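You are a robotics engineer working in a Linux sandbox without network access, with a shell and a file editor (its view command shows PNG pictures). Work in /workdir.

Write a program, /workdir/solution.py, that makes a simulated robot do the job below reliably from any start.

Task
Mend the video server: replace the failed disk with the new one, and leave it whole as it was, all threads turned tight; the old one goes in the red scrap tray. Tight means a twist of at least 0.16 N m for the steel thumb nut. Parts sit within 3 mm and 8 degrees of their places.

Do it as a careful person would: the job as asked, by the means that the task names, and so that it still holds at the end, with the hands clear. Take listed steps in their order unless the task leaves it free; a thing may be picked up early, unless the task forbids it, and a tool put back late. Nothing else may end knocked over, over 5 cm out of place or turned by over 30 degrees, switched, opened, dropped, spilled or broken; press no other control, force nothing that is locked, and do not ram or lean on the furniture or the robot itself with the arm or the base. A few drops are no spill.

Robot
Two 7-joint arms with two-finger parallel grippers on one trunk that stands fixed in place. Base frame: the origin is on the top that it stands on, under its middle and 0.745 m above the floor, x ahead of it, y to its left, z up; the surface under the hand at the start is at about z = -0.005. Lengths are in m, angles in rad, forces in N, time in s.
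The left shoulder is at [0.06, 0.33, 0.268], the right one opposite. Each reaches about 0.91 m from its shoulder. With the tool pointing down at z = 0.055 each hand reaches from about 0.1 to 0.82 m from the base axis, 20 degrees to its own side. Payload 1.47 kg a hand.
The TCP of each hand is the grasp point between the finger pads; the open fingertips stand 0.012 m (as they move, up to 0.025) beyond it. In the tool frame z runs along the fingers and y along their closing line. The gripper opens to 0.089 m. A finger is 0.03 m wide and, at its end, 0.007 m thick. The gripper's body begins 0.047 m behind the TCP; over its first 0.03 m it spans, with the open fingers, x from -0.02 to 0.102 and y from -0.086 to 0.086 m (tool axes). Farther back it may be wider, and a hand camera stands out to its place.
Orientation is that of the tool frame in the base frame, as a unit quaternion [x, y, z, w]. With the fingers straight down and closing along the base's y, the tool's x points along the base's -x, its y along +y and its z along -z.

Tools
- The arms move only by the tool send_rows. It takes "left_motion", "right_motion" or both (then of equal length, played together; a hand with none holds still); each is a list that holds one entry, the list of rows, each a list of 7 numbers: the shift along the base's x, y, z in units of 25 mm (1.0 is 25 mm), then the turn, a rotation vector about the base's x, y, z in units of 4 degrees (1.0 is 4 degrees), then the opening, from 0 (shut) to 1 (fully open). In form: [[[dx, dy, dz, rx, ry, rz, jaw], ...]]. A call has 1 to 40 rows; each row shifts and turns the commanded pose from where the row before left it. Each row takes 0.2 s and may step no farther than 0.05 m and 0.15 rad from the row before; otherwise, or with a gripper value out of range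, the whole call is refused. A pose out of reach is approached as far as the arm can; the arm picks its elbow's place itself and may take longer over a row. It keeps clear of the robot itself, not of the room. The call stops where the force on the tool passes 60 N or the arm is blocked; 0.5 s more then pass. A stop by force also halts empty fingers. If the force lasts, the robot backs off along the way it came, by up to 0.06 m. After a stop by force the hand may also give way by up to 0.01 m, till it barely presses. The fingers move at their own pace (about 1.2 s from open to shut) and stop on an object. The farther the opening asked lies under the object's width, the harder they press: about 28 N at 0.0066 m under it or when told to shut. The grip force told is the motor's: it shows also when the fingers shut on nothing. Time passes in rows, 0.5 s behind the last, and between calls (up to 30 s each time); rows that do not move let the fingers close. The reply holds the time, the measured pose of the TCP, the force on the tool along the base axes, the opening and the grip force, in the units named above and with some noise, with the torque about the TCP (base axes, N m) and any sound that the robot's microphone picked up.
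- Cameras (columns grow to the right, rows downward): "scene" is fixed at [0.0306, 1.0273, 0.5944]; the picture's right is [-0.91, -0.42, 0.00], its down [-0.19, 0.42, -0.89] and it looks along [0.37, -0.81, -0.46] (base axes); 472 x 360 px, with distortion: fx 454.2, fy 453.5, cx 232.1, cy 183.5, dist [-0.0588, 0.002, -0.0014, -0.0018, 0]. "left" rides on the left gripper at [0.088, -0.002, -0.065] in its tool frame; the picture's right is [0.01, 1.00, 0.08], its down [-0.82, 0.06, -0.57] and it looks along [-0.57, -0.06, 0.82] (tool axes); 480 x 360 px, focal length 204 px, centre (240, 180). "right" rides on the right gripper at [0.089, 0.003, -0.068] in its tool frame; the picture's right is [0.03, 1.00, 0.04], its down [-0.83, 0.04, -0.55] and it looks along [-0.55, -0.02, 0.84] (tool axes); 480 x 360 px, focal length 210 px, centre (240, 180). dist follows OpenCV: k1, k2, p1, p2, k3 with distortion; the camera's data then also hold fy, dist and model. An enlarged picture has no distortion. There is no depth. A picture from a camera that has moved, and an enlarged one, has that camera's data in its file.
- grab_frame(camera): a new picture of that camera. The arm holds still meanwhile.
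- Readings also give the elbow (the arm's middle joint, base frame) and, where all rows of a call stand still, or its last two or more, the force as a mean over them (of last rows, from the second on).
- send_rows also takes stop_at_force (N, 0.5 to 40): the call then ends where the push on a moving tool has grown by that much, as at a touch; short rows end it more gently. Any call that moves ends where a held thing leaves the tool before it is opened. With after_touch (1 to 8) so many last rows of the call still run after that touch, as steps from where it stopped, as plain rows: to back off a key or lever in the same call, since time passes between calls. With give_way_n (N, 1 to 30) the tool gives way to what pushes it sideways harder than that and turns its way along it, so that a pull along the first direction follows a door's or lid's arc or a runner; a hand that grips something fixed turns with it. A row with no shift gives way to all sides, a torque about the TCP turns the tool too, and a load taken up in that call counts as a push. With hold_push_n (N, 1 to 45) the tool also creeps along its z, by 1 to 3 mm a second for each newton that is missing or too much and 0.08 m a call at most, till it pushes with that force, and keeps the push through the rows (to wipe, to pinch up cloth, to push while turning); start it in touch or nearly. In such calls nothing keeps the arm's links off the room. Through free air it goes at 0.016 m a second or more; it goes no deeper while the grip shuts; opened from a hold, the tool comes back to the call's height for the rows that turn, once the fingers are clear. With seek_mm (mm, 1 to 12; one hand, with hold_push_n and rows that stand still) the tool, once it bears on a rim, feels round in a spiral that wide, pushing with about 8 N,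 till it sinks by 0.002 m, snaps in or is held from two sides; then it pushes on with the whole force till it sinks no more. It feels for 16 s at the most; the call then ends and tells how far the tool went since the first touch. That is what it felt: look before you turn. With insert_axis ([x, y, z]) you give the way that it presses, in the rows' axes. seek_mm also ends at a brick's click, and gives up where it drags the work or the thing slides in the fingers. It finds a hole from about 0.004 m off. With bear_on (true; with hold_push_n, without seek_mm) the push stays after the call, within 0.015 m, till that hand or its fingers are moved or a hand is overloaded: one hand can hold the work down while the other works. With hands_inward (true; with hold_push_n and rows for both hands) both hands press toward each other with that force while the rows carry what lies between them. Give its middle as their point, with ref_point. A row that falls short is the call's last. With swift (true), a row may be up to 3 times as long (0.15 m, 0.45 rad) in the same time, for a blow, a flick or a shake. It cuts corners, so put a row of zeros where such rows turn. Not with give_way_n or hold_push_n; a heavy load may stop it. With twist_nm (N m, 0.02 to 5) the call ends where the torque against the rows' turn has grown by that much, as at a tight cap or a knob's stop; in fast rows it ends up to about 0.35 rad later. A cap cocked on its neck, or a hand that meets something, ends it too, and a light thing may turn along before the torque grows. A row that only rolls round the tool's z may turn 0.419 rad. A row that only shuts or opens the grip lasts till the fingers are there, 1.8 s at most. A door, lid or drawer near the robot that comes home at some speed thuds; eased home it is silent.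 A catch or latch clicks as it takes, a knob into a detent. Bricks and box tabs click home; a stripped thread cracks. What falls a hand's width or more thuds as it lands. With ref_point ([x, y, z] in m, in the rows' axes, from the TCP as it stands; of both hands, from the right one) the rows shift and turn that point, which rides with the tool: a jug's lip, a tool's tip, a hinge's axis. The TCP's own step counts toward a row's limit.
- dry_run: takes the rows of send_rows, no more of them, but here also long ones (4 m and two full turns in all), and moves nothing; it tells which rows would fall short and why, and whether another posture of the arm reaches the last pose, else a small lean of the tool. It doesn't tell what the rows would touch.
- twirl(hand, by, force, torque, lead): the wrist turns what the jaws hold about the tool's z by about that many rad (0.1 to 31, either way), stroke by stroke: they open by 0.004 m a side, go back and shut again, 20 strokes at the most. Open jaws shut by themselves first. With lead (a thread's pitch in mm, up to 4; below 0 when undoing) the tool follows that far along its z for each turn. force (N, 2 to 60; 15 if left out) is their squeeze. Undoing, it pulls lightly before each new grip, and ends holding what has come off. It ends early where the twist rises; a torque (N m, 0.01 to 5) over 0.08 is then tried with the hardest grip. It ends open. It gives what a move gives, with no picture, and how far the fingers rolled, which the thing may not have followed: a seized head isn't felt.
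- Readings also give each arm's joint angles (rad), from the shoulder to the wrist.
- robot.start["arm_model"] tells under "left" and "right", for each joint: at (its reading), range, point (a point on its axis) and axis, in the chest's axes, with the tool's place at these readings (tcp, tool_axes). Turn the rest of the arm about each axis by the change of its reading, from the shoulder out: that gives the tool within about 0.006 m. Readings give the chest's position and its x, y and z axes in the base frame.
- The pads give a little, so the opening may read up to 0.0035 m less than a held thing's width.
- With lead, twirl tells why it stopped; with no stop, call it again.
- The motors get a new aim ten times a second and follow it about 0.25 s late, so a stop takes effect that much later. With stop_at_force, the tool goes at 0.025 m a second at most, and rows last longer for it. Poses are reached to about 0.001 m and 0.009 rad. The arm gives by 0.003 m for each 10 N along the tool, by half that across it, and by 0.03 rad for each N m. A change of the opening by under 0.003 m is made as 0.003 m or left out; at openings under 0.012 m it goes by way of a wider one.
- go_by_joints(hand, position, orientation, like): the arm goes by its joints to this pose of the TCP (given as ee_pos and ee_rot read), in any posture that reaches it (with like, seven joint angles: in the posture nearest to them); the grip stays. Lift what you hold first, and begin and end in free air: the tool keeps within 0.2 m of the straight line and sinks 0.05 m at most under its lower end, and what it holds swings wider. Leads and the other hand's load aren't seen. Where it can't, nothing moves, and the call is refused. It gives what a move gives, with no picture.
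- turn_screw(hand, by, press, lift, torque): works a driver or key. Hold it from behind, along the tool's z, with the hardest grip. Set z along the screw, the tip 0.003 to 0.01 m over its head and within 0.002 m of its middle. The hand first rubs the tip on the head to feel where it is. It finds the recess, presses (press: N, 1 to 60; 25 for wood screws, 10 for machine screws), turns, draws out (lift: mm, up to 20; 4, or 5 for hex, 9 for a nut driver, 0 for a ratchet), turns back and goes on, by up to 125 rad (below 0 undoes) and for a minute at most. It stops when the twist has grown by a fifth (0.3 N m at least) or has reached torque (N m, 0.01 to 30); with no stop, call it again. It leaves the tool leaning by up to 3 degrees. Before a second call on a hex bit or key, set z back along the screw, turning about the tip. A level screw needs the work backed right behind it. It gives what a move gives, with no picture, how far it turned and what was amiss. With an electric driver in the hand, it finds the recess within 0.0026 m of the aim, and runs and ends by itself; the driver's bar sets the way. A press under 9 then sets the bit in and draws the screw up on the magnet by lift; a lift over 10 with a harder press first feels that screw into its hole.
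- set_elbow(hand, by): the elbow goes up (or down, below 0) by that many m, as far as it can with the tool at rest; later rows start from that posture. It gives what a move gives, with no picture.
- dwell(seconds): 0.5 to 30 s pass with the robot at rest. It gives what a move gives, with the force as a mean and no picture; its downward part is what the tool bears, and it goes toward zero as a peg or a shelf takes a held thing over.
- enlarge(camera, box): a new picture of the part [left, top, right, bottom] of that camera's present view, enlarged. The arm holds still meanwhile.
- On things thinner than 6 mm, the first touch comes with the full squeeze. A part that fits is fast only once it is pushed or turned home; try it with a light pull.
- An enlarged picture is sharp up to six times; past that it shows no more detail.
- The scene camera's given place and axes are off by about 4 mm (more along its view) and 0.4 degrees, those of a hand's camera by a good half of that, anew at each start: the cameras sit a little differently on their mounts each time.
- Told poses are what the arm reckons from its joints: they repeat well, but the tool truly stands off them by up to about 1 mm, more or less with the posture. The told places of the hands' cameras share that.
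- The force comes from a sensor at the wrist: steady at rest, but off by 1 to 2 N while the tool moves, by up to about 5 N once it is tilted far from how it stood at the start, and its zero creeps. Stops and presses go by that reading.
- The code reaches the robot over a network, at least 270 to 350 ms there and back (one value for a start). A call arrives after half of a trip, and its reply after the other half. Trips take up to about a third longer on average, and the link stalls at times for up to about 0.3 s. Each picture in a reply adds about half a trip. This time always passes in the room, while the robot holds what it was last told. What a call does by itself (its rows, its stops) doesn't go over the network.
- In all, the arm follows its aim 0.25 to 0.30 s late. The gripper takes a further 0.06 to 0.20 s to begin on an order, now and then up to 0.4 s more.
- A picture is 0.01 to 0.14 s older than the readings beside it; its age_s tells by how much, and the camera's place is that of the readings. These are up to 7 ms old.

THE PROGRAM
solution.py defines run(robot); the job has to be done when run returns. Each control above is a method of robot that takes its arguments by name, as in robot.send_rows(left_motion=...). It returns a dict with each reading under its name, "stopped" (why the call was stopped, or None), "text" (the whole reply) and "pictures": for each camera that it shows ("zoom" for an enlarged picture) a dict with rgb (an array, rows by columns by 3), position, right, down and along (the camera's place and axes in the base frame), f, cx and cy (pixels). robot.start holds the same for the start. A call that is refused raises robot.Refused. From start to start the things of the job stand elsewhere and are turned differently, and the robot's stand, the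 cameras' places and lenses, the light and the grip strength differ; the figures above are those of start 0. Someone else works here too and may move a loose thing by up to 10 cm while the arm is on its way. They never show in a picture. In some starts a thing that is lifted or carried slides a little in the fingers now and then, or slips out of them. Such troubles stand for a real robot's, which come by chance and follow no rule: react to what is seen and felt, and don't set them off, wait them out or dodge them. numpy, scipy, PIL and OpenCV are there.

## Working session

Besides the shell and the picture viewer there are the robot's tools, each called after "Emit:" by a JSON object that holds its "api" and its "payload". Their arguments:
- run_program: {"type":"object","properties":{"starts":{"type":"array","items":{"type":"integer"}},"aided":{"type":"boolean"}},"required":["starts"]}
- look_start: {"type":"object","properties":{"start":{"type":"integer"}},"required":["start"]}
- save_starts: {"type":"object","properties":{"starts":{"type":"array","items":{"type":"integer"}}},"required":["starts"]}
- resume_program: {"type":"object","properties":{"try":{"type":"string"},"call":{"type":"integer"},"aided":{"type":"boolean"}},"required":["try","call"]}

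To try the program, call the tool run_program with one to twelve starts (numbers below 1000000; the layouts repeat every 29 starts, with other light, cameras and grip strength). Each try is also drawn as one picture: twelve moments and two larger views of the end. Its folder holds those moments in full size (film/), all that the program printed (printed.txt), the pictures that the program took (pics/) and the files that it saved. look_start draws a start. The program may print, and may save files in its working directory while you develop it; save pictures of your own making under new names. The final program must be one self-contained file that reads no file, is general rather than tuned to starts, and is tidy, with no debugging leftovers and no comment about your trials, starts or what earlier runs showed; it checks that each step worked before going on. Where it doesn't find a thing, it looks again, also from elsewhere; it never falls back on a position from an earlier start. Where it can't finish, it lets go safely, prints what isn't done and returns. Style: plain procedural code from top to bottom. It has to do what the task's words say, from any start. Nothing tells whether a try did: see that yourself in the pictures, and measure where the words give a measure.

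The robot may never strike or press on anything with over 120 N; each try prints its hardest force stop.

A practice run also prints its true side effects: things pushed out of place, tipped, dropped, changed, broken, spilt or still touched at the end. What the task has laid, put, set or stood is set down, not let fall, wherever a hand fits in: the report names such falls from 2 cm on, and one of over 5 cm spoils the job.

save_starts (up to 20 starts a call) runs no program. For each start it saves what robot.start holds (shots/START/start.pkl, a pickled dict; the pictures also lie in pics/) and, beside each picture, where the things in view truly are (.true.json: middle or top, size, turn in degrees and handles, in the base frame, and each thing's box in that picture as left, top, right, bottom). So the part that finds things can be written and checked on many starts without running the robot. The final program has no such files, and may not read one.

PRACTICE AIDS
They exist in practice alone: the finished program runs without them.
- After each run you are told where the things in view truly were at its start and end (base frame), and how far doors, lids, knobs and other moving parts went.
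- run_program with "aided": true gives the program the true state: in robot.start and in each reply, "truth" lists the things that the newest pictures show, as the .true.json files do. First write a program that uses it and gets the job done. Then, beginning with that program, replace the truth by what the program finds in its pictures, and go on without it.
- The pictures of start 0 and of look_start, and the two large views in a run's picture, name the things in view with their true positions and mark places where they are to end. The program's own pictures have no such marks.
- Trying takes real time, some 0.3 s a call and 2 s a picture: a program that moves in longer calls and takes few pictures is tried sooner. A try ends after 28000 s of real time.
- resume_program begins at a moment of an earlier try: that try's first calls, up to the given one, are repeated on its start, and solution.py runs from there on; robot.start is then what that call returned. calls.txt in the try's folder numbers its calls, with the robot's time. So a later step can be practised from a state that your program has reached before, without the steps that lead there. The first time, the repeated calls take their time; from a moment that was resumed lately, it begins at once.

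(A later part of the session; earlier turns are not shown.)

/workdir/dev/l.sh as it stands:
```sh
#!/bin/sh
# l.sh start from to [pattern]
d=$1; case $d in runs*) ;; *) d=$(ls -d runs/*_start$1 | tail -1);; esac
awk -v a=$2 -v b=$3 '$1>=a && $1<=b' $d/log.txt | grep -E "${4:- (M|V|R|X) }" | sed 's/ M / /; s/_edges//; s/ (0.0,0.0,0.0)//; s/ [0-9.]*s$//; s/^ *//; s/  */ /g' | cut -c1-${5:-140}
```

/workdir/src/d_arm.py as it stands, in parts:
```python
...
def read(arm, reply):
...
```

```bash
cd /workdir && cat dev/tail.py dev/x5.py dev/x6.py; for s in 29 31 32 35 36 41; do echo "== $s"; cat runs/025_start$s/printed.txt | cut -c1-200; done
```

```text
# ---- development logging
import warnings as _w; _w.simplefilter("ignore")
import sys as _sys, time as _time, traceback as _tb
_LOG = open("log.txt", "w"); _ST = {"t": 0, "n": 0, "truth": []}
def _log(*a):
    print(f"{_ST['n']:3d} {_ST['t']:4.0f}", *a, file=_LOG, flush=True)
def _mm(v): return "(" + ",".join(f"{1000*x:.1f}" for x in v) + ")"
def _f1(v, n=1): return "(" + ",".join(f"{x:.{n}f}" for x in v) + ")"
def _chain():
    f = _sys._getframe(2); out = []
    while f and f.f_code.co_name != "run":
        n = f.f_code.co_name
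        if not n.startswith(("_", "<")) and n not in ("play",): out.append(n)
        f = f.f_back
    return out
class _Spy:
    def __init__(s, r): s._r = r
    def __getattr__(s, k):
        v = getattr(s._r, k)
        if k in ("start", "Refused") or not callable(v): return v
        def _call(**kw):
            r = v(**kw); _ST["n"] += 1
            if "time_s" in r: _ST["t"] = r["time_s"]
            if r.get("truth") and k in ("grab_frame", "enlarge"):
                _ST["truth"] = r["truth"]
                for t in r["truth"]:
                    if "centre" in t and t["name"] in ("video server", "server lid", "new disk", "failed disk", "steel thumb nut"):
                        _log("  TRUTH", t["name"], t["centre"], t.get("yaw"), t.get("tilt"))
            return r
        return _call
_read = read
def read(arm, reply):
    _read(arm, reply)
    ex = [l[:90] for l in reply["text"].split("\n") if not l.startswith(("chest", "right_", "left_", "time", "stops so")) and "joints allow" not in l]
    ex = ["STOP" + e.split("row")[1][:3] if "changed by as much" in e else e for e in ex]
    _log("M", arm.name[0], "<".join(_chain()[:2]), _mm(arm.position), _f1(arm.place[3:]), "F" + _f1(arm.force), f"T{reply[arm.name+'_ft_torque'][2]:.2f} w{1000*arm.width:.1f}", "|".join(ex) if _ST["n"] else "")
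_match = match
def match(cam, model, centre, *a, **k):
    t = _time.process_time(); found = _match(cam, model, centre, *a, **k)
    p = found[0][0]
    _log("V", getattr(model, "__name__", "partial"), _mm(p[0]), "d" + _mm(p[0] - centre), _f1(angles_of(p[1])), _f1([f[1] for f in found], 2), f"{_time.process_time()-t:.1f}s")
    return found
def _spy(name):
    fn = globals()[name]
    def _wrapped(*a, **k):
        out = fn(*a, **k)
        if name == "calibrate": _log("R calibrate", a[0].name, _mm(a[0].camera_fix), f"board {1000*a[0].board:.1f}")
        elif name == "sight_loose_nut": _log("R", name, _mm(out[0][0]), f"tilt {tilt_of(out[0][1]):.0f} to {heading(out[0][1][:,2]):.0f} s {out[1]:.2f}")
        elif name == "angles_at_nut": _log("R", name, _f1(out))
        elif isinstance(out, tuple) and len(out) == 2 and getattr(out[1], "shape", 0) == (3, 3): _log("R", name, _mm(out[0]), _f1(angles_of(out[1])), f"tilt {tilt_of(out[1]):.0f} to {heading(out[1][:,2]):.0f}")
        elif isinstance(out, float): _log("R", name, f"{out:.4f}")
        elif isinstance(out, np.ndarray): _log("R", name, _mm(out))
        else: _log("R", name, out)
        return out
    globals()[name] = _wrapped
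for _n in ("calibrate", "feel_level", "tray_in", "tab_colour", "sight_loose_nut", "nut_on_stud", "angles_at_nut"): _spy(_n)
def _init(self, *a):
    Exception.__init__(self, *a); _log("X TROUBLE", *a)
Trouble.__init__ = _init
_run = run
def run(robot):
    try:
        _run(_Spy(robot))
    except Exception:
        _log("X CRASH", _tb.format_exc()); print("CRASH", _tb.format_exc()[-100:])

import random as _rnd
_play = play
def play(arm, steps, **o):
    """Open the fingers once, part way through the carry of one thing."""
    s=_ST
    if arm.holds and arm.holds.name==s["what"] and not s.get("done") and not {"stroke","strain","set_jaw"} & set(_chain()) and s["step"] in _chain():
        steps=[list(x) for x in steps]
        for i,x in enumerate(steps):
            s["way"]-=np.linalg.norm(x[:3])
            if s["way"]<0 and arm.aim[2]+sum(y[2] for y in steps[:i+1])<s["z"]:
                s["done"]=True; lost,arm.holds=arm.holds,None
                cutoff=steps[:i+(1 if o else 3)]
                for y in cutoff[i:]: y[6]=0.045
                _play(arm,cutoff,**o); lost.spot=arm.position; _log("X DROP",lost.name,_mm(arm.position)); print("DROP",_mm(arm.position))
                raise Trouble(f"the {lost.name} slipped out of the fingers")
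    _play(arm,steps,**o)
_job=_run
def _run(robot):
    _rnd.seed(int(robot.start["left_ee_pos"][0]*1e4)+SEED)
    what,stp,lo,hi,z=_rnd.choice(CASES); _ST.update(z=z,what=what,step=stp,way=_rnd.uniform(lo,hi))
    _job(robot)
SEED=1; TRIES=3
CASES=[("failed disk","scrap_failed_disk",0.3,0.3,0.235),("lid","take_lid_off",0.03,0.11,1),("lid","put_lid_on",0.45,0.56,1),("lid","take_lid_off",0.05,0.14,1),
("right nut","take_nut_off",0.08,0.25,1),("left nut","put_nut_on",0.3,0.35,1),("right nut","put_nut_on",0.33,0.53,1)]
== 29
DROP (355.7,207.9,255.2)
taking off the lid: the lid slipped out of the fingers
putting on the lid: the lid did not go over the studs
putting on the lid: the lid did not go over the studs
putting on the lid: the lid did not go over the studs
Not done: putting on the lid, screwing on the right nut, screwing on the left nut
== 31
DROP (309.2,-254.4,244.1)
scrapping the failed disk: the failed disk slipped out of the fingers
The server is mended.
== 32
taking off the left nut: the left nut slipped out of the fingers
taking off the left nut: the left hand did not get where it was sent
DROP (335.0,210.0,254.8)
taking off the lid: the lid slipped out of the fingers
The server is mended.
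== 35
taking off the right nut: the right nut slipped out of the fingers
taking off the right nut: the right nut slipped out of the fingers
taking off the right nut: the right nut slipped out of the fingers
Not done: taking off the right nut, taking off the lid, parking the left hand, finding the failed disk, scrapping the failed disk, fitting the new disk, parking the right hand, putting on the lid, scr
== 36
DROP (328.2,72.5,255.4)
taking off the lid: the lid slipped out of the fingers
scrapping the failed disk: the failed disk did not come to stand where it should
screwing on the right nut: the right nut slipped out of the fingers
The server is mended.
== 41
DROP (334.4,298.5,254.1)
taking off the lid: the lid slipped out of the fingers
taking off the lid: the fingers did not close on the lid
taking off the lid: the fingers did not close on the lid
Not done: taking off the lid, parking the left hand, finding the failed disk, scrapping the failed disk, fitting the new disk, parking the right hand, putting on the lid, screwing on the right nut, sc
```

```bash
cd /workdir && grep -n " X " runs/025_start29/log.txt; n=$(grep "did not go over" runs/025_start29/log.txt | head -1 | awk '{print $1}'); sh dev/l.sh runs/025_start29 $((n-28)) $((n+3)) " (M|V|R|X|TRUTH (video|server)) " 160
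```

```text
206:108  314 X DROP lid (355.7,207.9,255.2)
207:108  314 X TROUBLE the lid slipped out of the fingers
447:209  544 X TROUBLE the lid did not go over the studs
508:233  607 X TROUBLE the lid did not go over the studs
569:257  670 X TROUBLE the lid did not go over the studs
181 484 r strain<fit_new_disk (359.9,80.1,187.0) (196.6,0.0,-0.3) F(1.5,1.1,-2.0) T0.00 w12.0 
182 486 r set_jaw<let_go (360.0,80.4,186.6) (196.6,0.0,-0.3) F(0.4,0.0,-0.2) T-0.01 w21.6 
183 487 r move<rise (360.0,79.9,229.0) (196.6,0.0,-0.2) F(0.2,0.6,-0.2) T-0.01 w21.6 
184 488 r move<travel (357.5,80.1,229.7) (196.6,0.0,-0.3) F(0.4,0.2,-0.4) T0.00 w0.0 
185 490 r lower<travel (357.6,80.4,225.6) (196.6,0.0,-0.3) F(0.4,0.2,-1.1) T0.00 w0.0 
186 494 r lower<land (357.7,80.4,205.9) (196.6,0.0,-0.2) F(0.3,0.0,0.7) T-0.01 w0.0 STOP 14
187 495 r land<feel_level (357.8,80.5,205.9) (196.6,0.0,-0.3) F(0.4,0.2,2.1) T-0.01 w0.0 
188 496 r move<rise (357.6,80.0,226.5) (196.6,0.0,-0.3) F(0.7,0.3,-0.4) T-0.01 w0.0 
188 496 R feel_level 0.1814
189 497 r move<rise (357.8,80.1,255.1) (196.6,0.0,0.0) F(0.4,0.0,-0.8) T-0.01 w0.0 
190 501 r move<travel (319.6,-340.3,329.7) (90.2,-0.2,-0.1) F(0.6,0.4,0.2) T-0.01 w0.0 
191 506 l move<travel (360.8,68.3,288.0) (106.4,-0.3,0.2) F(-0.1,-0.2,0.2) T0.00 w88.8 
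192 506 TRUTH server lid [0.354, 0.433, 0.017] -90.0 0
192 506 TRUTH video server [0.355, 0.097, 0.104] -73.0 0
192 506 V partial (354.6,98.6,188.0) d(2.2,1.1,0.0) (17.0,0.0,0.0) (0.74,0.74,0.74,0.38)
193 508 l move<travel (327.2,188.2,254.8) (106.6,-0.0,0.2) F(0.1,-0.1,0.4) T-0.01 w60.0 
194 508 TRUTH server lid [0.354, 0.433, 0.017] -90.0 0
194 508 TRUTH video server [0.355, 0.097, 0.104] -73.0 0
194 508 V stud (327.5,188.4,199.0) d(0.4,-0.1,0.0) (0.59,0.31,0.30,0.18)
195 511 l move<travel (382.2,8.4,255.6) (106.7,-0.2,0.1) F(0.0,-0.1,0.1) T-0.01 w60.0 
196 511 TRUTH server lid [0.354, 0.433, 0.017] -90.0 0
196 511 TRUTH video server [0.355, 0.097, 0.104] -73.0 0
196 511 V stud (381.4,8.2,199.0) d(-0.6,-0.5,0.0) (0.74,0.74,0.37,0.31)
197 514 l move<travel (353.4,403.3,254.8) (90.2,0.2,0.3) F(0.1,-0.4,0.3) T0.00 w88.8 
198 514 TRUTH server lid [0.354, 0.433, 0.017] -90.0 0
198 514 TRUTH video server [0.355, 0.097, 0.104] -73.0 0
198 514 V lid (353.6,433.5,3.2) d(-0.3,0.4,0.2) (0.7,-0.0,0.1) (0.69,0.49,0.39,0.30)
199 516 l move<travel (354.0,423.8,254.8) (90.6,-0.2,0.6) F(0.2,-0.1,0.1) T-0.01 w36.0 
200 527 l lower<travel (353.8,423.5,32.6) (90.6,-0.2,0.6) F(0.0,-0.3,0.2) T-0.01 w36.0 
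201 528 l set_jaw<grasp (353.7,423.5,32.6) (90.6,-0.2,0.6) F(0.1,-0.4,0.3) T-0.04 w14.0 
202 531 l lifts_free<pick_up_lid (353.8,423.5,47.2) (90.6,-0.2,0.6) F(-0.2,-0.2,-1.9) T0.00 w14.0 
203 534 l move<rise (353.4,423.3,255.4) (90.6,-0.1,0.4) F(0.5,0.2,-2.2) T-0.01 w14.0 
204 538 l move<travel (358.1,89.4,255.7) (106.8,0.1,0.1) F(0.1,0.1,-2.2) T0.01 w14.0 
205 538 TRUTH server lid [0.356, 0.098, 0.24] -73.0 0
205 538 TRUTH video server [0.355, 0.097, 0.104] -73.0 0
205 538 V lid (354.6,98.2,225.6) d(0.2,-0.1,-0.4) (17.4,-0.8,-0.2) (0.61,0.44,0.40,0.35)
206 541 l move<bring (358.3,89.4,237.7) (106.0,-0.6,1.1) F(-0.1,0.0,-2.1) T0.00 w14.0 
207 543 l lower<land (359.0,88.9,224.5) (106.1,-1.0,0.8) F(-0.2,-0.6,0.0) T0.00 w14.0 STOP 6 
208 544 l land<put_lid_on (359.3,89.0,224.4) (106.3,-1.0,1.2) F(0.1,-0.5,2.3) T0.01 w14.0 
209 544 TRUTH server lid [0.356, 0.098, 0.21] -74.0 4
209 544 TRUTH video server [0.355, 0.097, 0.104] -73.0 0
209 544 V lid (355.0,98.0,195.6) d(0.6,-0.3,7.6) (17.0,0.5,3.8) (0.59,0.44,0.39,0.37)
209 544 X TROUBLE the lid did not go over the studs
210 546 l move<rise (357.9,89.4,254.4) (106.3,-0.4,1.2) F(-0.1,0.0,-1.8) T-0.01 w14.0 
211 550 l move<back_off (353.6,424.0,254.3) (90.6,-0.2,0.1) F(0.0,-0.1,-2.1) T0.00 w14.0 
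212 560 l lower<back_off (353.6,423.7,34.0) (90.8,0.3,0.0) F(-0.1,1.3,2.0) T0.02 w14.0 
```

```bash
cd /workdir && sh dev/l.sh runs/025_start29 215 257 " (V|X) |bring|land|set_jaw<grasp|move<travel" 160; python3 dev/v.py 29:205,209
```

```text
215 568 l move<travel (363.6,70.8,287.9) (106.4,-0.2,0.1) F(-0.2,0.0,0.1) T-0.01 w88.8 
216 568 V partial (354.7,98.4,188.0) d(0.2,0.1,0.0) (17.1,0.0,0.0) (0.73,0.73,0.42,0.38)
217 571 l move<travel (327.7,188.5,255.1) (106.8,-0.2,0.1) F(-0.2,-0.1,0.0) T-0.01 w60.0 
218 571 V stud (327.5,187.8,199.0) d(0.4,-0.5,0.0) (0.56,0.32,0.31,0.20)
219 574 l move<travel (382.3,7.8,254.9) (107.1,-0.3,0.2) F(-0.5,-0.2,-0.4) T0.00 w60.0 
220 574 V stud (381.3,8.0,199.0) d(-1.0,-0.6,0.0) (0.77,0.77,0.36,0.28)
221 577 l move<travel (353.8,403.5,254.8) (90.2,-0.2,-0.0) F(-0.2,-0.1,-0.4) T0.00 w88.8 
222 577 V lid (353.0,433.4,3.1) d(-0.6,-0.3,0.1) (1.2,-0.1,0.1) (0.70,0.69,0.60,0.51)
223 579 l move<travel (353.7,422.9,254.6) (90.9,-0.2,0.1) F(-0.1,-0.1,0.1) T-0.01 w36.0 
225 591 l set_jaw<grasp (353.1,423.2,32.3) (90.9,-0.2,0.1) F(0.1,-0.1,0.0) T-0.04 w14.0 
228 601 l move<travel (357.8,89.6,254.3) (107.1,0.1,0.1) F(-0.1,0.1,-2.1) T0.00 w14.0 
229 601 V lid (353.7,98.7,225.0) d(-0.7,0.9,-1.0) (17.7,-0.5,-0.2) (0.61,0.45,0.39,0.32)
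230 603 l move<bring (358.2,89.3,237.1) (106.1,-0.3,0.7) F(-0.1,0.1,-2.1) T0.00 w14.0 
231 606 l lower<land (359.0,88.6,223.7) (106.3,-1.0,0.6) F(-0.1,-1.1,-1.5) T0.04 w14.0 STOP 6 
232 607 l land<put_lid_on (359.3,88.8,224.1) (106.3,-0.7,0.4) F(1.0,-2.5,1.4) T0.02 w14.0 
233 607 V lid (355.3,98.2,195.5) d(0.9,0.4,7.5) (17.0,-0.5,3.9) (0.58,0.45,0.38,0.37)
233 607 X TROUBLE the lid did not go over the studs
239 631 l move<travel (363.4,69.5,287.5) (106.4,0.0,0.0) F(-0.1,-0.2,0.1) T0.00 w88.8 
240 631 V partial (354.5,98.5,188.0) d(0.1,0.6,0.0) (17.1,0.0,0.0) (0.72,0.72,0.39,0.39)
241 633 l move<travel (326.5,188.9,255.3) (107.1,0.0,0.0) F(0.0,-0.3,0.4) T0.01 w60.0 
242 633 V stud (327.4,188.1,199.0) d(0.6,-0.2,0.0) (0.54,0.37,0.30,0.23)
243 636 l move<travel (382.1,8.4,255.0) (107.2,-0.3,0.1) F(-0.2,0.2,-0.5) T-0.01 w60.0 
244 636 V stud (381.2,8.2,199.0) d(-1.0,-0.4,0.0) (0.74,0.74,0.36,0.25)
245 640 l move<travel (353.6,402.0,254.8) (89.9,-0.3,0.2) F(-0.2,-0.2,0.0) T0.00 w88.8 
246 640 V lid (352.5,432.9,3.3) d(-0.6,-0.3,0.3) (1.8,0.0,0.1) (0.69,0.53,0.45,0.33)
247 642 l move<travel (352.5,422.1,254.5) (91.7,-0.2,0.2) F(0.0,-0.1,-0.1) T0.00 w36.0 
249 655 l set_jaw<grasp (352.5,423.1,32.0) (91.6,-0.2,0.2) F(-1.2,0.7,1.4) T0.06 w14.0 
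252 664 l move<travel (357.4,88.3,254.9) (107.2,-0.3,0.2) F(0.1,0.2,-2.0) T0.00 w14.0 
253 664 V lid (353.8,97.5,225.8) d(-0.5,-0.6,-0.2) (17.8,-0.5,-0.1) (0.61,0.41,0.39,0.32)
254 666 l move<bring (358.5,89.7,237.2) (106.1,-0.5,0.9) F(-0.3,0.0,-1.8) T0.00 w14.0 
255 668 l lower<land (358.7,89.1,224.6) (106.3,-0.7,0.6) F(-0.4,-0.1,0.4) T0.01 w14.0 STOP 6 
256 670 l land<put_lid_on (358.6,89.1,224.4) (106.3,-0.8,0.5) F(1.2,-2.8,1.1) T0.02 w14.0 
257 670 V lid (355.1,98.1,195.5) d(0.7,0.0,7.5) (17.0,-0.2,3.8) (0.58,0.36,0.35,0.27)
257 670 X TROUBLE the lid did not go over the studs
```

View /workdir/dev/s.png

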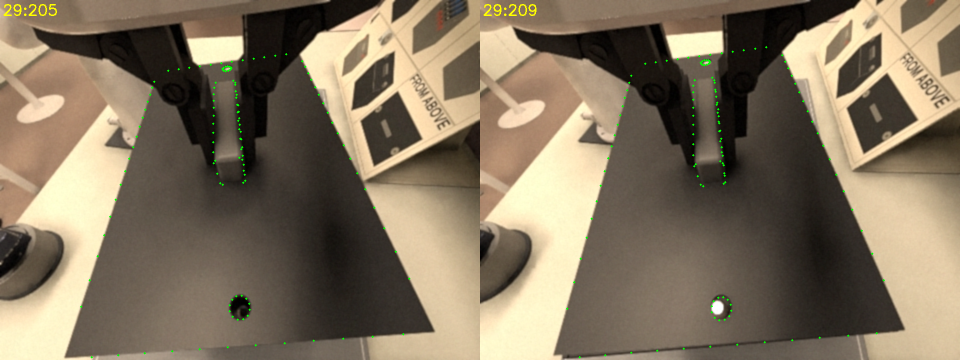

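```bash
cd /workdir && cat > dev/y.py <<'E'
import glob,re,numpy as np
num=lambda s:[float(x) for x in s.split(',')]
rows=[]
for f in sorted(glob.glob('runs/0[12]*/log.txt')):
    L=open(f).read().split('\n')
    for i,l in enumerate(L):
        if 'land<put_lid_on' in l:
            V=[(j,x) for j,x in enumerate(L[:i]) if ' V ' in x][-5:]
            if [x.split()[3] for _,x in V]!=['partial','stud_edges','stud_edges','lid_edges','lid_edges']: continue
            g=[[num(t) for t in re.findall(r'\(([-\d.,]+)\)',x)] for _,x in V]
            hand=[x for x in L[:V[-1][0]] if ' M ' in x][-1]; h=[num(t) for t in re.findall(r'\(([-\d.,]+)\)',hand)]
            M=[[num(t) for t in re.findall(r'\(([-\d.,]+)\)',x)] for x in L[V[-1][0]:i+1] if ' M ' in x]
            s=np.array(g[1][0])-g[2][0]; pair=np.degrees(np.arctan2(s[1],s[0]))-90
            yaw=np.radians(h[1][0]-90); d=np.array(g[4][0])-h[0]; dl=[d[0]*np.cos(yaw)+d[1]*np.sin(yaw),-d[0]*np.sin(yaw)+d[1]*np.cos(yaw),d[2]]
            mid=(np.array(g[1][0])+g[2][0])/2-g[0][0]
            r=[g[0][2][0]-pair,g[4][2][0]-(h[1][0]-90),*dl,g[4][2][1],g[4][2][2],np.hypot(*s[:2]),mid[0],mid[1],*M[-1][2]]
            rows.append(r); print(f[5:16],' '.join(f'{x:6.2f}' for x in r)); break
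R=np.array(rows); print('single-pair held-hand  dx dy dz pitch roll len mid F'); print(R.mean(0).round(2)); print(R.std(0).round(2)); print((R[:,0]-R[:,1]).mean(),(R[:,0]-R[:,1]).std())
E
python3 dev/y.py
```

```text
022_start19  -0.08   0.10   0.03   9.86 -29.80  -0.20  -0.10 187.69  -0.30  -0.25  -3.80   0.10   3.10
022_start20  -0.01   0.20  -0.02  11.61 -30.10  -0.20   0.20 187.92  -0.60   0.00  -0.40  -0.70  -0.10
022_start21  -0.23  -0.10   0.40   9.60 -30.40   0.10   0.20 188.01  -0.30  -0.10  -0.80   0.30   2.10
022_start22  -0.06   0.20  -0.04  10.61 -36.60  -0.30  -2.20 188.15  -0.35  -0.05   0.40  -0.30   0.90
022_start23  -0.25  -0.10   0.02  10.02 -32.80   0.20  -1.10 187.90  -0.45  -0.25   0.70  -0.60   0.50
024_start22  -0.04   0.20  -0.35  10.42 -36.90  -0.00  -2.30 187.83  -0.35  -0.00   0.10  -0.20   1.10
024_start28  -0.01   0.30  -0.07   9.79 -35.30  -0.40  -2.10 187.77  -0.40   0.10  -0.80   0.70   1.80
024_start3/   0.12   0.00  -0.22  11.33 -29.90  -0.10  -0.00 188.04  -0.10   0.10  -0.90   0.50   1.60
025_start29   0.35   0.60  -0.81   9.44 -30.10  -0.80  -0.20 188.09  -0.15  -0.30   0.10  -0.50   2.30
025_start30   0.38   0.40  -0.81  11.50 -35.30   0.30  -2.20 188.56   0.50   0.25  -0.10   0.50   1.00
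025_start31   0.19   0.10  -0.56   9.65 -29.90   0.10  -0.30 188.23  -0.70   0.35  -4.30   0.30   1.40
025_start32  -0.31  -0.20  -0.25  11.41 -29.10  -0.00  -0.20 187.83  -0.85  -0.25  -1.40  -0.40   2.70
025_start33  -0.21   0.20  -0.04  11.53 -31.20  -0.30  -0.40 188.18  -0.55   0.30  -0.50   0.20   0.00
025_start36   0.18  -0.10  -0.45  11.52 -30.90  -0.40  -0.10 187.37  -0.90  -0.15  -0.80   0.00   1.70
025_start37   0.10   0.20  -0.74  12.99 -30.20  -0.50  -0.10 188.10  -0.55   0.70  -0.10  -0.20   0.90
025_start39   0.00   0.10   0.03  10.71 -30.10   0.10  -0.10 187.77  -0.55   0.00  -0.10  -1.50   2.40
single-pair held-hand  dx dy dz pitch roll len mid F
[ 1.0000e-02  1.3000e-01 -2.4000e-01  1.0750e+01 -3.1790e+01 -1.5000e-01
 -6.9000e-01  1.8796e+02 -4.1000e-01  3.0000e-02 -7.9000e-01 -1.1000e-01
  1.4600e+00]
[0.2  0.2  0.34 0.97 2.59 0.28 0.92 0.26 0.32 0.26 1.34 0.54 0.9 ]
-0.12271686225015306 0.16798034384384203
```

```bash
cd /workdir && grep -n " X " runs/025_start35/log.txt; n=$(grep "slipped" runs/025_start35/log.txt | head -1 | awk '{print $1}'); sh dev/l.sh runs/025_start35 $((n-4)) 400 " (M|R|X) " 190 | grep -v "sight_loose_nut.*s 0.[0-3]" | head -90
```

```text
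192: 99  283 X TROUBLE the right nut slipped out of the fingers
247:117  317 X TROUBLE the right nut slipped out of the fingers
302:135  350 X TROUBLE the right nut slipped out of the fingers
95 271 l unscrew_nut<take_nut_off (352.0,-33.5,223.4) (253.9,0.0,0.3) F(-0.6,0.1,0.3) T0.03 w24.0 
96 278 l stroke<unscrew_nut (352.1,-33.4,223.5) (254.2,0.2,0.1) F(-0.4,-0.1,0.4) T0.01 w23.6 
97 281 l lifts_free<unscrew_nut (351.4,-32.8,235.6) (254.0,0.2,0.1) F(-0.7,0.1,-0.2) T0.00 w23.6 
97 281 R angles_at_nut (264.2,0.0)
98 282 l move<rise (351.3,-33.3,254.9) (254.0,0.2,0.1) F(-0.3,0.1,-0.2) T0.00 w23.6 
99 283 l move<travel (344.4,71.6,255.4) (257.8,-0.0,0.4) F(-0.1,0.1,0.5) T0.01 w0.0 stopped in row 5 (left hand): the held thing left the tool; the commanded pose is now the 
99 283 X TROUBLE the right nut slipped out of the fingers
100 289 l move<travel (357.3,29.3,288.5) (84.0,0.0,0.3) F(-0.6,0.1,0.5) T0.00 w88.4 
102 292 l move<travel (411.7,-29.9,254.7) (3.6,-0.0,0.6) F(-0.4,0.2,0.5) T0.00 w49.6 
103 292 R nut_on_stud None
104 295 l move<travel (344.4,71.7,365.6) (12.9,-0.1,0.2) F(-0.6,0.2,0.9) T0.00 w88.4 
106 295 R sight_loose_nut (321.6,-23.7,198.0) tilt 180 to -0 s 0.65
106 295 R angles_at_nut (189.2,0.0)
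107 302 l move<travel (321.4,-23.6,254.6) (189.3,-0.2,0.2) F(-0.4,0.0,0.7) T0.01 w49.6 
108 303 l lower<reach_loose_nut (321.6,-23.7,252.6) (189.1,-0.2,0.2) F(-0.3,0.2,0.5) T0.01 w49.6 
109 303 R sight_loose_nut (322.3,-25.3,193.0) tilt 180 to 33 s 0.46
110 305 l move<travel (327.3,-24.5,252.8) (189.1,-0.3,0.3) F(-0.3,0.0,0.5) T0.00 w35.6 
111 308 l lower<land (327.3,-24.5,213.1) (189.1,-0.2,0.2) F(-0.4,0.2,1.4) T0.01 w35.6 STOP 5 
112 309 l land<pick_up_nut (327.4,-24.6,213.1) (189.1,-0.1,0.2) F(-0.6,0.1,3.1) T0.02 w35.6 
113 310 l move<travel (327.1,-24.5,214.9) (189.1,-0.2,0.2) F(-0.5,0.0,0.2) T0.00 w35.6 
114 312 l set_jaw<grasp (327.1,-24.6,215.1) (189.1,-0.3,0.3) F(-0.5,0.0,0.3) T0.01 w24.0 
115 314 l lifts_free<pick_up_nut (327.9,-24.5,223.6) (189.1,-0.3,0.3) F(-0.5,0.1,-0.1) T0.00 w24.0 
116 316 l move<rise (327.0,-24.4,254.3) (189.1,-0.2,0.2) F(-0.4,0.0,-0.1) T0.01 w24.0 
117 317 l move<travel (336.0,77.4,255.0) (163.3,0.2,0.7) F(-0.3,0.1,0.5) T0.01 w0.0 stopped in row 5 (left hand): the held thing left the tool; the commanded pose is now the 
117 317 X TROUBLE the right nut slipped out of the fingers
118 320 l move<travel (358.9,29.7,288.3) (84.2,0.2,0.6) F(-0.3,-0.1,0.5) T0.00 w88.8 
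120 324 l move<travel (411.9,-29.7,254.5) (3.7,0.2,1.0) F(-0.2,0.1,0.4) T0.00 w50.0 
121 324 R nut_on_stud None
122 326 l move<travel (335.5,77.5,365.3) (12.6,0.3,0.6) F(-0.1,0.0,0.2) T0.00 w88.8 
124 326 R sight_loose_nut (326.5,33.6,198.0) tilt 180 to -0 s 0.72
124 326 R angles_at_nut (189.1,0.0)
125 333 l move<travel (326.6,33.6,255.0) (189.3,0.4,0.8) F(-0.3,0.2,0.4) T0.01 w50.0 
126 334 l lower<reach_loose_nut (326.4,33.6,252.0) (189.1,0.4,0.9) F(-0.3,0.1,0.4) T0.01 w50.0 
127 334 R sight_loose_nut (327.2,32.9,192.9) tilt 180 to 32 s 0.51
128 337 l move<travel (331.7,34.3,252.3) (189.2,0.4,1.0) F(-0.3,0.0,0.4) T0.00 w36.0 
129 340 l lower<land (332.2,33.9,213.3) (189.1,0.4,0.8) F(-0.3,0.4,1.3) T0.00 w36.0 STOP 5 
130 341 l land<pick_up_nut (332.2,33.9,213.2) (189.2,0.4,0.8) F(-0.4,0.3,2.8) T0.00 w36.0 
131 342 l move<travel (331.8,33.9,215.5) (189.1,0.3,0.8) F(-0.3,0.2,0.7) T0.00 w36.0 
132 344 l set_jaw<grasp (331.9,33.9,215.4) (189.1,0.3,0.7) F(-0.4,0.1,0.6) T0.00 w24.0 
133 346 l lifts_free<pick_up_nut (331.8,33.8,224.2) (189.1,0.3,0.7) F(-0.3,0.0,-0.2) T0.01 w24.0 
134 347 l move<rise (332.0,33.9,254.9) (189.2,0.3,0.7) F(-0.3,0.2,-0.1) T0.01 w24.0 
135 350 l move<travel (351.8,261.0,254.9) (120.1,0.3,1.2) F(-0.1,-0.1,0.6) T0.00 w0.0 heard: thud|stopped in row 10 (left hand): the held thing left the tool; the commanded pose is now the
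135 350 X TROUBLE the right nut slipped out of the fingers
136 355 l move<travel (319.9,480.3,330.3) (270.2,-0.0,1.1) F(0.2,0.0,0.5) T0.00 w0.0 
137 356 r move<travel (319.8,-339.7,329.8) (90.0,0.0,0.0) F(0.2,0.3,0.4) T-0.02 w0.0 
```

```bash
cd /workdir && for d in runs/*/; do f=$d/log.txt; [ -f $f ] || continue; n=$(grep -c "left the tool" $f); t=$(tail -1 $f | awk '{print $2}'); [ "$n" != 0 ] && { echo "$d t=$t"; grep "left the tool" $f | cut -c1-100 | sed 's/  */ /g'; }; done; ls runs | wc -l
```

```text
runs/018_start7/ t=303
103 300 M l move<travel (327.4,74.3,255.7) (83.7,0.3,-0.0) F(0.3,0.1,-0.1) T0.00 w0.0 stopped in ro
runs/019_start10/ t=363
124 360 M r move<rise (371.4,105.7,292.3) (188.4,0.2,-0.1) F(0.5,-0.1,-0.3) T0.01 w0.0 stopped in r
runs/019_start14/ t=500
188 498 M l move<rise (288.3,36.0,254.8) (252.6,-0.5,0.2) F(0.3,0.3,-0.3) T0.00 w0.0 stopped in row
runs/019_start9/ t=286
 99 283 M l move<rise (357.8,70.5,255.8) (101.3,-0.1,0.4) F(0.1,0.0,-0.1) T0.00 w0.0 stopped in row
runs/022_start24/ t=838
 98 292 M l lower<land (310.9,318.7,55.0) (273.1,0.0,-0.2) F(0.1,-0.2,0.4) T0.02 w0.0 stopped in ro
runs/023_start13/ t=812
129 362 M l move<travel (342.0,386.7,254.4) (145.0,49.0,-0.0) F(0.3,0.7,-0.4) T-0.09 w0.0 heard: th
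245 684 M l set_jaw<grasp (348.0,195.3,228.5) (274.8,-0.1,-0.1) F(-0.3,-0.2,1.1) T-0.01 w0.0 stoppe
runs/023_start7/ t=1004
 86 260 M l move<rise (401.9,220.5,177.8) (263.4,0.0,0.0) F(0.5,0.0,-0.4) T0.01 w0.0 heard: thud|st
167 469 M l lower<land (334.8,285.7,93.0) (90.2,70.1,0.5) F(1.6,-0.6,0.8) T-0.22 w0.0 heard: thud|s
runs/024_start22/ t=991
 72 192 M l lower<land (394.5,298.5,61.0) (273.3,-0.2,0.1) F(-0.1,0.1,0.5) T0.00 w0.0 stopped in ro
runs/024_start27/ t=480
 71 177 M l move<travel (374.3,164.7,254.8) (275.5,-0.2,0.1) F(0.0,-0.2,-0.5) T0.01 w0.0 stopped in
163 440 M r move<rise (351.3,51.4,271.6) (168.2,0.1,-0.1) F(0.2,-0.2,-0.2) T0.00 w0.0 stopped in ro
runs/025_start30/ t=912
102 277 M l move<travel (358.6,132.0,254.8) (261.9,-0.4,-0.1) F(0.2,0.1,-0.1) T0.00 w0.0 stopped in
runs/025_start32/ t=961
 66 177 M l lifts_free<unscrew_nut (322.8,169.0,235.3) (273.6,-0.3,0.2) F(0.0,-0.4,-0.4) T-0.01 w0.
 67 178 M l move<rise (322.3,168.9,250.1) (273.6,-0.3,0.3) F(-0.2,-0.1,-0.1) T-0.01 w0.0 stopped in
runs/025_start33/ t=1101
268 708 M l move<travel (346.4,435.0,116.1) (90.4,-0.1,0.1) F(-0.3,-0.3,0.2) T-0.01 w0.0 stopped in
runs/025_start34/ t=518
108 329 M l lower<land (390.1,448.3,221.5) (89.9,-0.1,0.1) F(0.2,-0.4,-0.3) T0.02 w0.0 heard: thud|
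runs/025_start35/ t=356
 99 283 M l move<travel (344.4,71.6,255.4) (257.8,-0.0,0.4) F(-0.1,0.1,0.5) T0.01 w0.0 stopped in r
117 317 M l move<travel (336.0,77.4,255.0) (163.3,0.2,0.7) F(-0.3,0.1,0.5) T0.01 w0.0 stopped in ro
135 350 M l move<travel (351.8,261.0,254.9) (120.1,0.3,1.2) F(-0.1,-0.1,0.6) T0.00 w0.0 heard: thud
runs/025_start36/ t=1036
256 694 M l move<rise (305.1,182.6,189.8) (263.0,-0.1,0.3) F(-1.0,0.3,-0.3) T-0.01 w0.0 heard: thud
86
```

```bash
cd /workdir && grep -n "60\.\|force" runs/025_start31/log.txt | grep -i "stopped" | cut -c1-260; grep -n " X " runs/025_start31/log.txt runs/025_start32/log.txt runs/025_start36/log.txt runs/025_start41/log.txt
```

```text
478:226  589 M l lower<land (328.3,104.5,217.7) (93.3,0.1,0.1) F(-3.3,-0.3,-0.4) T0.09 w14.0 stopped in row 10 (left hand): the force on the tool passed its limit at 60 N (the reading
runs/025_start31/log.txt:274:136  391 X DROP failed disk (309.2,-254.4,244.1)
runs/025_start31/log.txt:275:136  391 X TROUBLE the failed disk slipped out of the fingers
runs/025_start32/log.txt:141: 66  177 X TROUBLE the left nut slipped out of the fingers
runs/025_start32/log.txt:143: 67  178 X TROUBLE the left hand did not get where it was sent
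runs/025_start32/log.txt:234:118  346 X DROP lid (335.0,210.0,254.8)
runs/025_start32/log.txt:235:118  346 X TROUBLE the lid slipped out of the fingers
runs/025_start36/log.txt:206:108  320 X DROP lid (328.2,72.5,255.4)
runs/025_start36/log.txt:207:108  320 X TROUBLE the lid slipped out of the fingers
runs/025_start36/log.txt:303:151  431 X TROUBLE the failed disk did not come to stand where it should
runs/025_start36/log.txt:550:256  694 X TROUBLE the right nut slipped out of the fingers
runs/025_start41/log.txt:212:114  317 X DROP lid (334.4,298.5,254.1)
runs/025_start41/log.txt:213:114  317 X TROUBLE the lid slipped out of the fingers
runs/025_start41/log.txt:279:132  375 X TROUBLE the fingers did not close on the lid
runs/025_start41/log.txt:390:161  466 X TROUBLE the fingers did not close on the lid
```

```bash
cd /workdir && sh dev/l.sh runs/025_start31 222 230 " (M|V|X) " 220; sed -n '224,230p' runs/025_start31/calls.txt | cut -c1-400; echo; sh dev/l.sh runs/025_start32 64 72 " (M|R|X) " 220; echo;  sh dev/l.sh runs/025_start36 136 175 " (M|R|X) " 150
```

```text
222 581 l move<rise (334.8,439.0,253.9) (89.8,0.1,0.1) F(0.0,-0.8,-0.6) T0.03 w14.0 
223 584 l move<travel (326.9,104.3,254.7) (93.2,0.2,0.4) F(0.2,-0.1,-1.1) T0.03 w14.0 
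224 584 V lid (325.8,113.9,224.8) d(-0.7,-0.3,-1.2) (3.3,0.1,-0.3) (0.52,0.44,0.33,0.31)
225 586 l move<bring (328.0,104.8,237.4) (93.2,-0.2,0.6) F(-0.1,-0.1,-0.7) T0.02 w14.0 
226 589 l lower<land (328.3,104.5,217.7) (93.3,0.1,0.1) F(-3.3,-0.3,-0.4) T0.09 w14.0 stopped in row 10 (left hand): the force on the tool passed its limit at 60 N (the reading
227 590 l land<put_lid_on (328.3,104.5,217.4) (93.3,0.1,0.1) F(-4.3,0.3,1.4) T0.14 w14.0 
228 593 l set_jaw<let_go (328.2,104.4,217.2) (93.3,0.2,0.0) F(-0.1,-0.5,0.0) T0.03 w36.3 
229 594 l move<rise (328.9,104.3,256.1) (93.4,0.1,-0.1) F(-0.1,-0.6,0.2) T0.02 w36.3 
230 599 l move<travel (329.9,143.6,288.3) (265.8,0.1,-0.6) F(-0.2,-0.4,0.1) T0.02 w88.9 
224 584.7 s grab_frame
225 586.3 s send_rows
226 589.3 s send_rows
227 590.3 s send_rows
228 592.6 s send_rows
229 593.9 s send_rows
230 599.1 s send_rows

64 167 l stroke<unscrew_nut (322.3,169.3,222.1) (273.7,-0.4,0.2) F(0.1,0.0,0.2) T0.02 w24.1 
65 174 l stroke<unscrew_nut (322.5,169.6,222.5) (273.7,-0.3,0.2) F(-0.1,-0.1,0.0) T0.01 w24.1 
66 177 l lifts_free<unscrew_nut (322.8,169.0,235.3) (273.6,-0.3,0.2) F(0.0,-0.4,-0.4) T-0.01 w0.0 stopped in row 8 (left hand): the held thing left the tool; the commanded pose is now the 
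66 177 X TROUBLE the left nut slipped out of the fingers
67 178 l move<rise (322.3,168.9,250.1) (273.6,-0.3,0.3) F(-0.2,-0.1,-0.1) T-0.01 w0.0 stopped in row 1 (left hand): the held thing left the tool; the commanded pose is now the 
67 178 X TROUBLE the left hand did not get where it was sent
68 179 l move<rise (322.2,169.3,255.3) (273.7,-0.3,0.2) F(-0.1,-0.1,-0.3) T0.00 w0.0 
69 185 l move<travel (337.9,45.9,287.6) (96.9,-0.3,0.3) F(0.0,-0.1,-0.1) T-0.01 w88.8 
71 188 l move<travel (378.0,192.8,255.0) (23.5,-0.4,0.0) F(-0.2,-0.2,-0.1) T0.00 w49.7 

136 396 r lower<travel (326.2,-32.7,225.6) (173.5,0.1,-0.1) F(0.3,-0.6,0.0) T0.01 w0.0 
137 399 r lower<land (326.6,-31.9,205.6) (173.5,-0.0,-0.1) F(-0.1,-0.7,1.0) T0.00 w0.0 STOP 14
138 400 r land<feel_level (326.7,-31.9,205.6) (173.5,-0.0,-0.1) F(-0.2,-1.3,3.1) T0.02 w0.0 
139 402 r move<rise (325.8,-32.5,226.1) (173.5,0.1,-0.1) F(-0.1,-0.8,0.4) T0.00 w0.0 
139 402 R feel_level 0.1811
140 403 r move<travel (325.9,-32.3,226.2) (173.5,0.1,-0.1) F(-0.1,-0.4,0.3) T0.00 w22.0 
141 406 r lower<travel (326.6,-32.2,187.1) (173.5,0.1,-0.1) F(-0.1,-0.5,0.2) T0.00 w22.0 
142 408 r set_jaw<grasp (326.5,-32.3,187.1) (173.3,0.1,-0.1) F(0.0,-0.8,0.6) T-0.04 w12.1 
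143 409 r strain<scrap_failed_disk (326.5,-32.4,187.1) (173.3,0.1,-0.1) F(2.2,2.2,-6.1) T-0.05 w12.1 
144 410 r strain<scrap_failed_disk (326.5,-32.3,187.1) (173.3,0.1,-0.0) F(2.8,2.1,-11.0) T-0.04 w12.1 
145 411 r strain<scrap_failed_disk (326.5,-32.3,187.1) (173.3,0.1,-0.0) F(3.1,5.9,-16.9) T-0.09 w12.1 
146 412 r strain<scrap_failed_disk (326.5,-32.2,187.2) (173.3,0.0,0.3) F(2.6,4.1,-20.3) T-0.08 w12.1 
147 413 r strain<scrap_failed_disk (329.4,-30.3,202.3) (173.3,0.0,0.0) F(-0.8,-6.8,1.9) T-0.02 w13.1 heard: pop
148 416 r move<rise (328.2,-29.0,389.7) (173.5,0.1,-0.0) F(0.1,-0.3,-11.3) T0.00 w12.1 
149 420 r move<travel (312.6,-347.2,389.8) (180.0,0.1,0.1) F(-0.4,-0.7,-10.9) T0.00 w12.1 
150 430 r lower<land (312.0,-346.5,194.6) (180.0,0.1,0.1) F(0.0,-1.2,-11.1) T0.01 w12.1 STOP 14
151 431 r land<set_down (312.5,-346.6,194.5) (180.0,0.1,0.0) F(0.4,-1.2,-8.0) T0.00 w12.1 
151 431 X TROUBLE the failed disk did not come to stand where it should
152 434 r move<rise (311.9,-347.0,389.6) (180.0,0.1,0.1) F(0.0,-0.9,-11.5) T0.01 w12.1 
153 438 r move<back_off (326.5,-31.8,389.1) (173.5,0.0,0.3) F(-0.3,-0.3,-10.9) T0.00 w12.1 
154 446 r lower<back_off (327.6,-31.9,203.3) (173.3,0.3,0.1) F(3.6,0.4,-12.3) T0.02 w12.1 STOP 10
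155 448 r set_jaw<let_go (326.8,-31.4,204.9) (173.3,0.1,-0.0) F(-0.2,-0.9,0.0) T0.01 w21.6 
156 449 r move<rise (326.5,-31.5,256.9) (173.3,0.1,-0.1) F(-0.2,-0.6,0.0) T0.01 w21.6 
157 450 r move<rise (326.5,-31.6,254.5) (173.3,0.1,-0.0) F(-0.1,-0.1,0.6) T0.01 w21.6 
158 454 r move<travel (334.3,-332.3,364.9) (54.5,-0.1,-0.1) F(-0.2,-0.4,0.4) T0.00 w88.7 
159 454 R tray_in (312.0,-347.8,4.0) tilt 0 to 0
160 461 r move<travel (332.2,15.5,287.5) (263.7,0.1,0.2) F(-0.2,-0.4,0.1) T0.01 w88.7 
162 461 R tab_colour 0.6462
163 465 r move<travel (326.3,-31.9,255.1) (173.5,0.1,-0.2) F(0.0,-0.1,0.2) T0.00 w0.0 
164 468 r lower<travel (326.3,-32.2,226.0) (173.7,0.1,-0.1) F(-0.4,-0.6,0.4) T0.01 w0.0 
165 472 r lower<land (326.6,-31.8,206.7) (173.7,0.1,-0.1) F(-0.2,-0.3,1.1) T0.01 w0.0 STOP 14
166 473 r land<feel_level (326.5,-31.8,206.6) (173.7,0.1,-0.2) F(-0.2,-0.4,2.7) T0.01 w0.0 
167 474 r move<rise (325.6,-32.0,227.2) (173.7,0.2,-0.2) F(0.1,-0.4,0.8) T0.00 w0.0 
167 474 R feel_level 0.1821
168 476 r move<travel (325.8,-31.8,227.2) (173.7,0.2,-0.2) F(0.1,-0.4,0.5) T0.00 w22.0 
169 478 r lower<travel (326.7,-32.1,187.8) (173.7,0.1,-0.1) F(-0.3,-0.7,0.8) T0.02 w22.0 
170 480 r set_jaw<grasp (326.7,-32.1,187.9) (173.2,0.2,-0.2) F(-0.1,-0.8,0.6) T0.01 w12.1 
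171 481 r strain<scrap_failed_disk (326.4,-32.6,188.0) (173.2,0.2,-0.2) F(0.1,-0.5,-6.5) T0.01 w12.1 
172 482 r strain<scrap_failed_disk (326.3,-32.2,190.2) (173.2,0.1,-0.0) F(-0.1,-0.4,-11.0) T0.00 w12.1 
173 484 r strain<scrap_failed_disk (326.5,-31.8,193.3) (173.2,0.1,-0.1) F(0.0,0.0,-11.5) T0.00 w12.1 
174 485 r strain<scrap_failed_disk (326.3,-31.7,199.5) (173.2,0.1,-0.1) F(-0.2,-0.5,-11.0) T0.01 w12.1 
175 487 r move<rise (326.1,-32.2,388.7) (173.2,0.1,-0.0) F(-0.1,0.1,-11.3) T0.01 w12.1 
```

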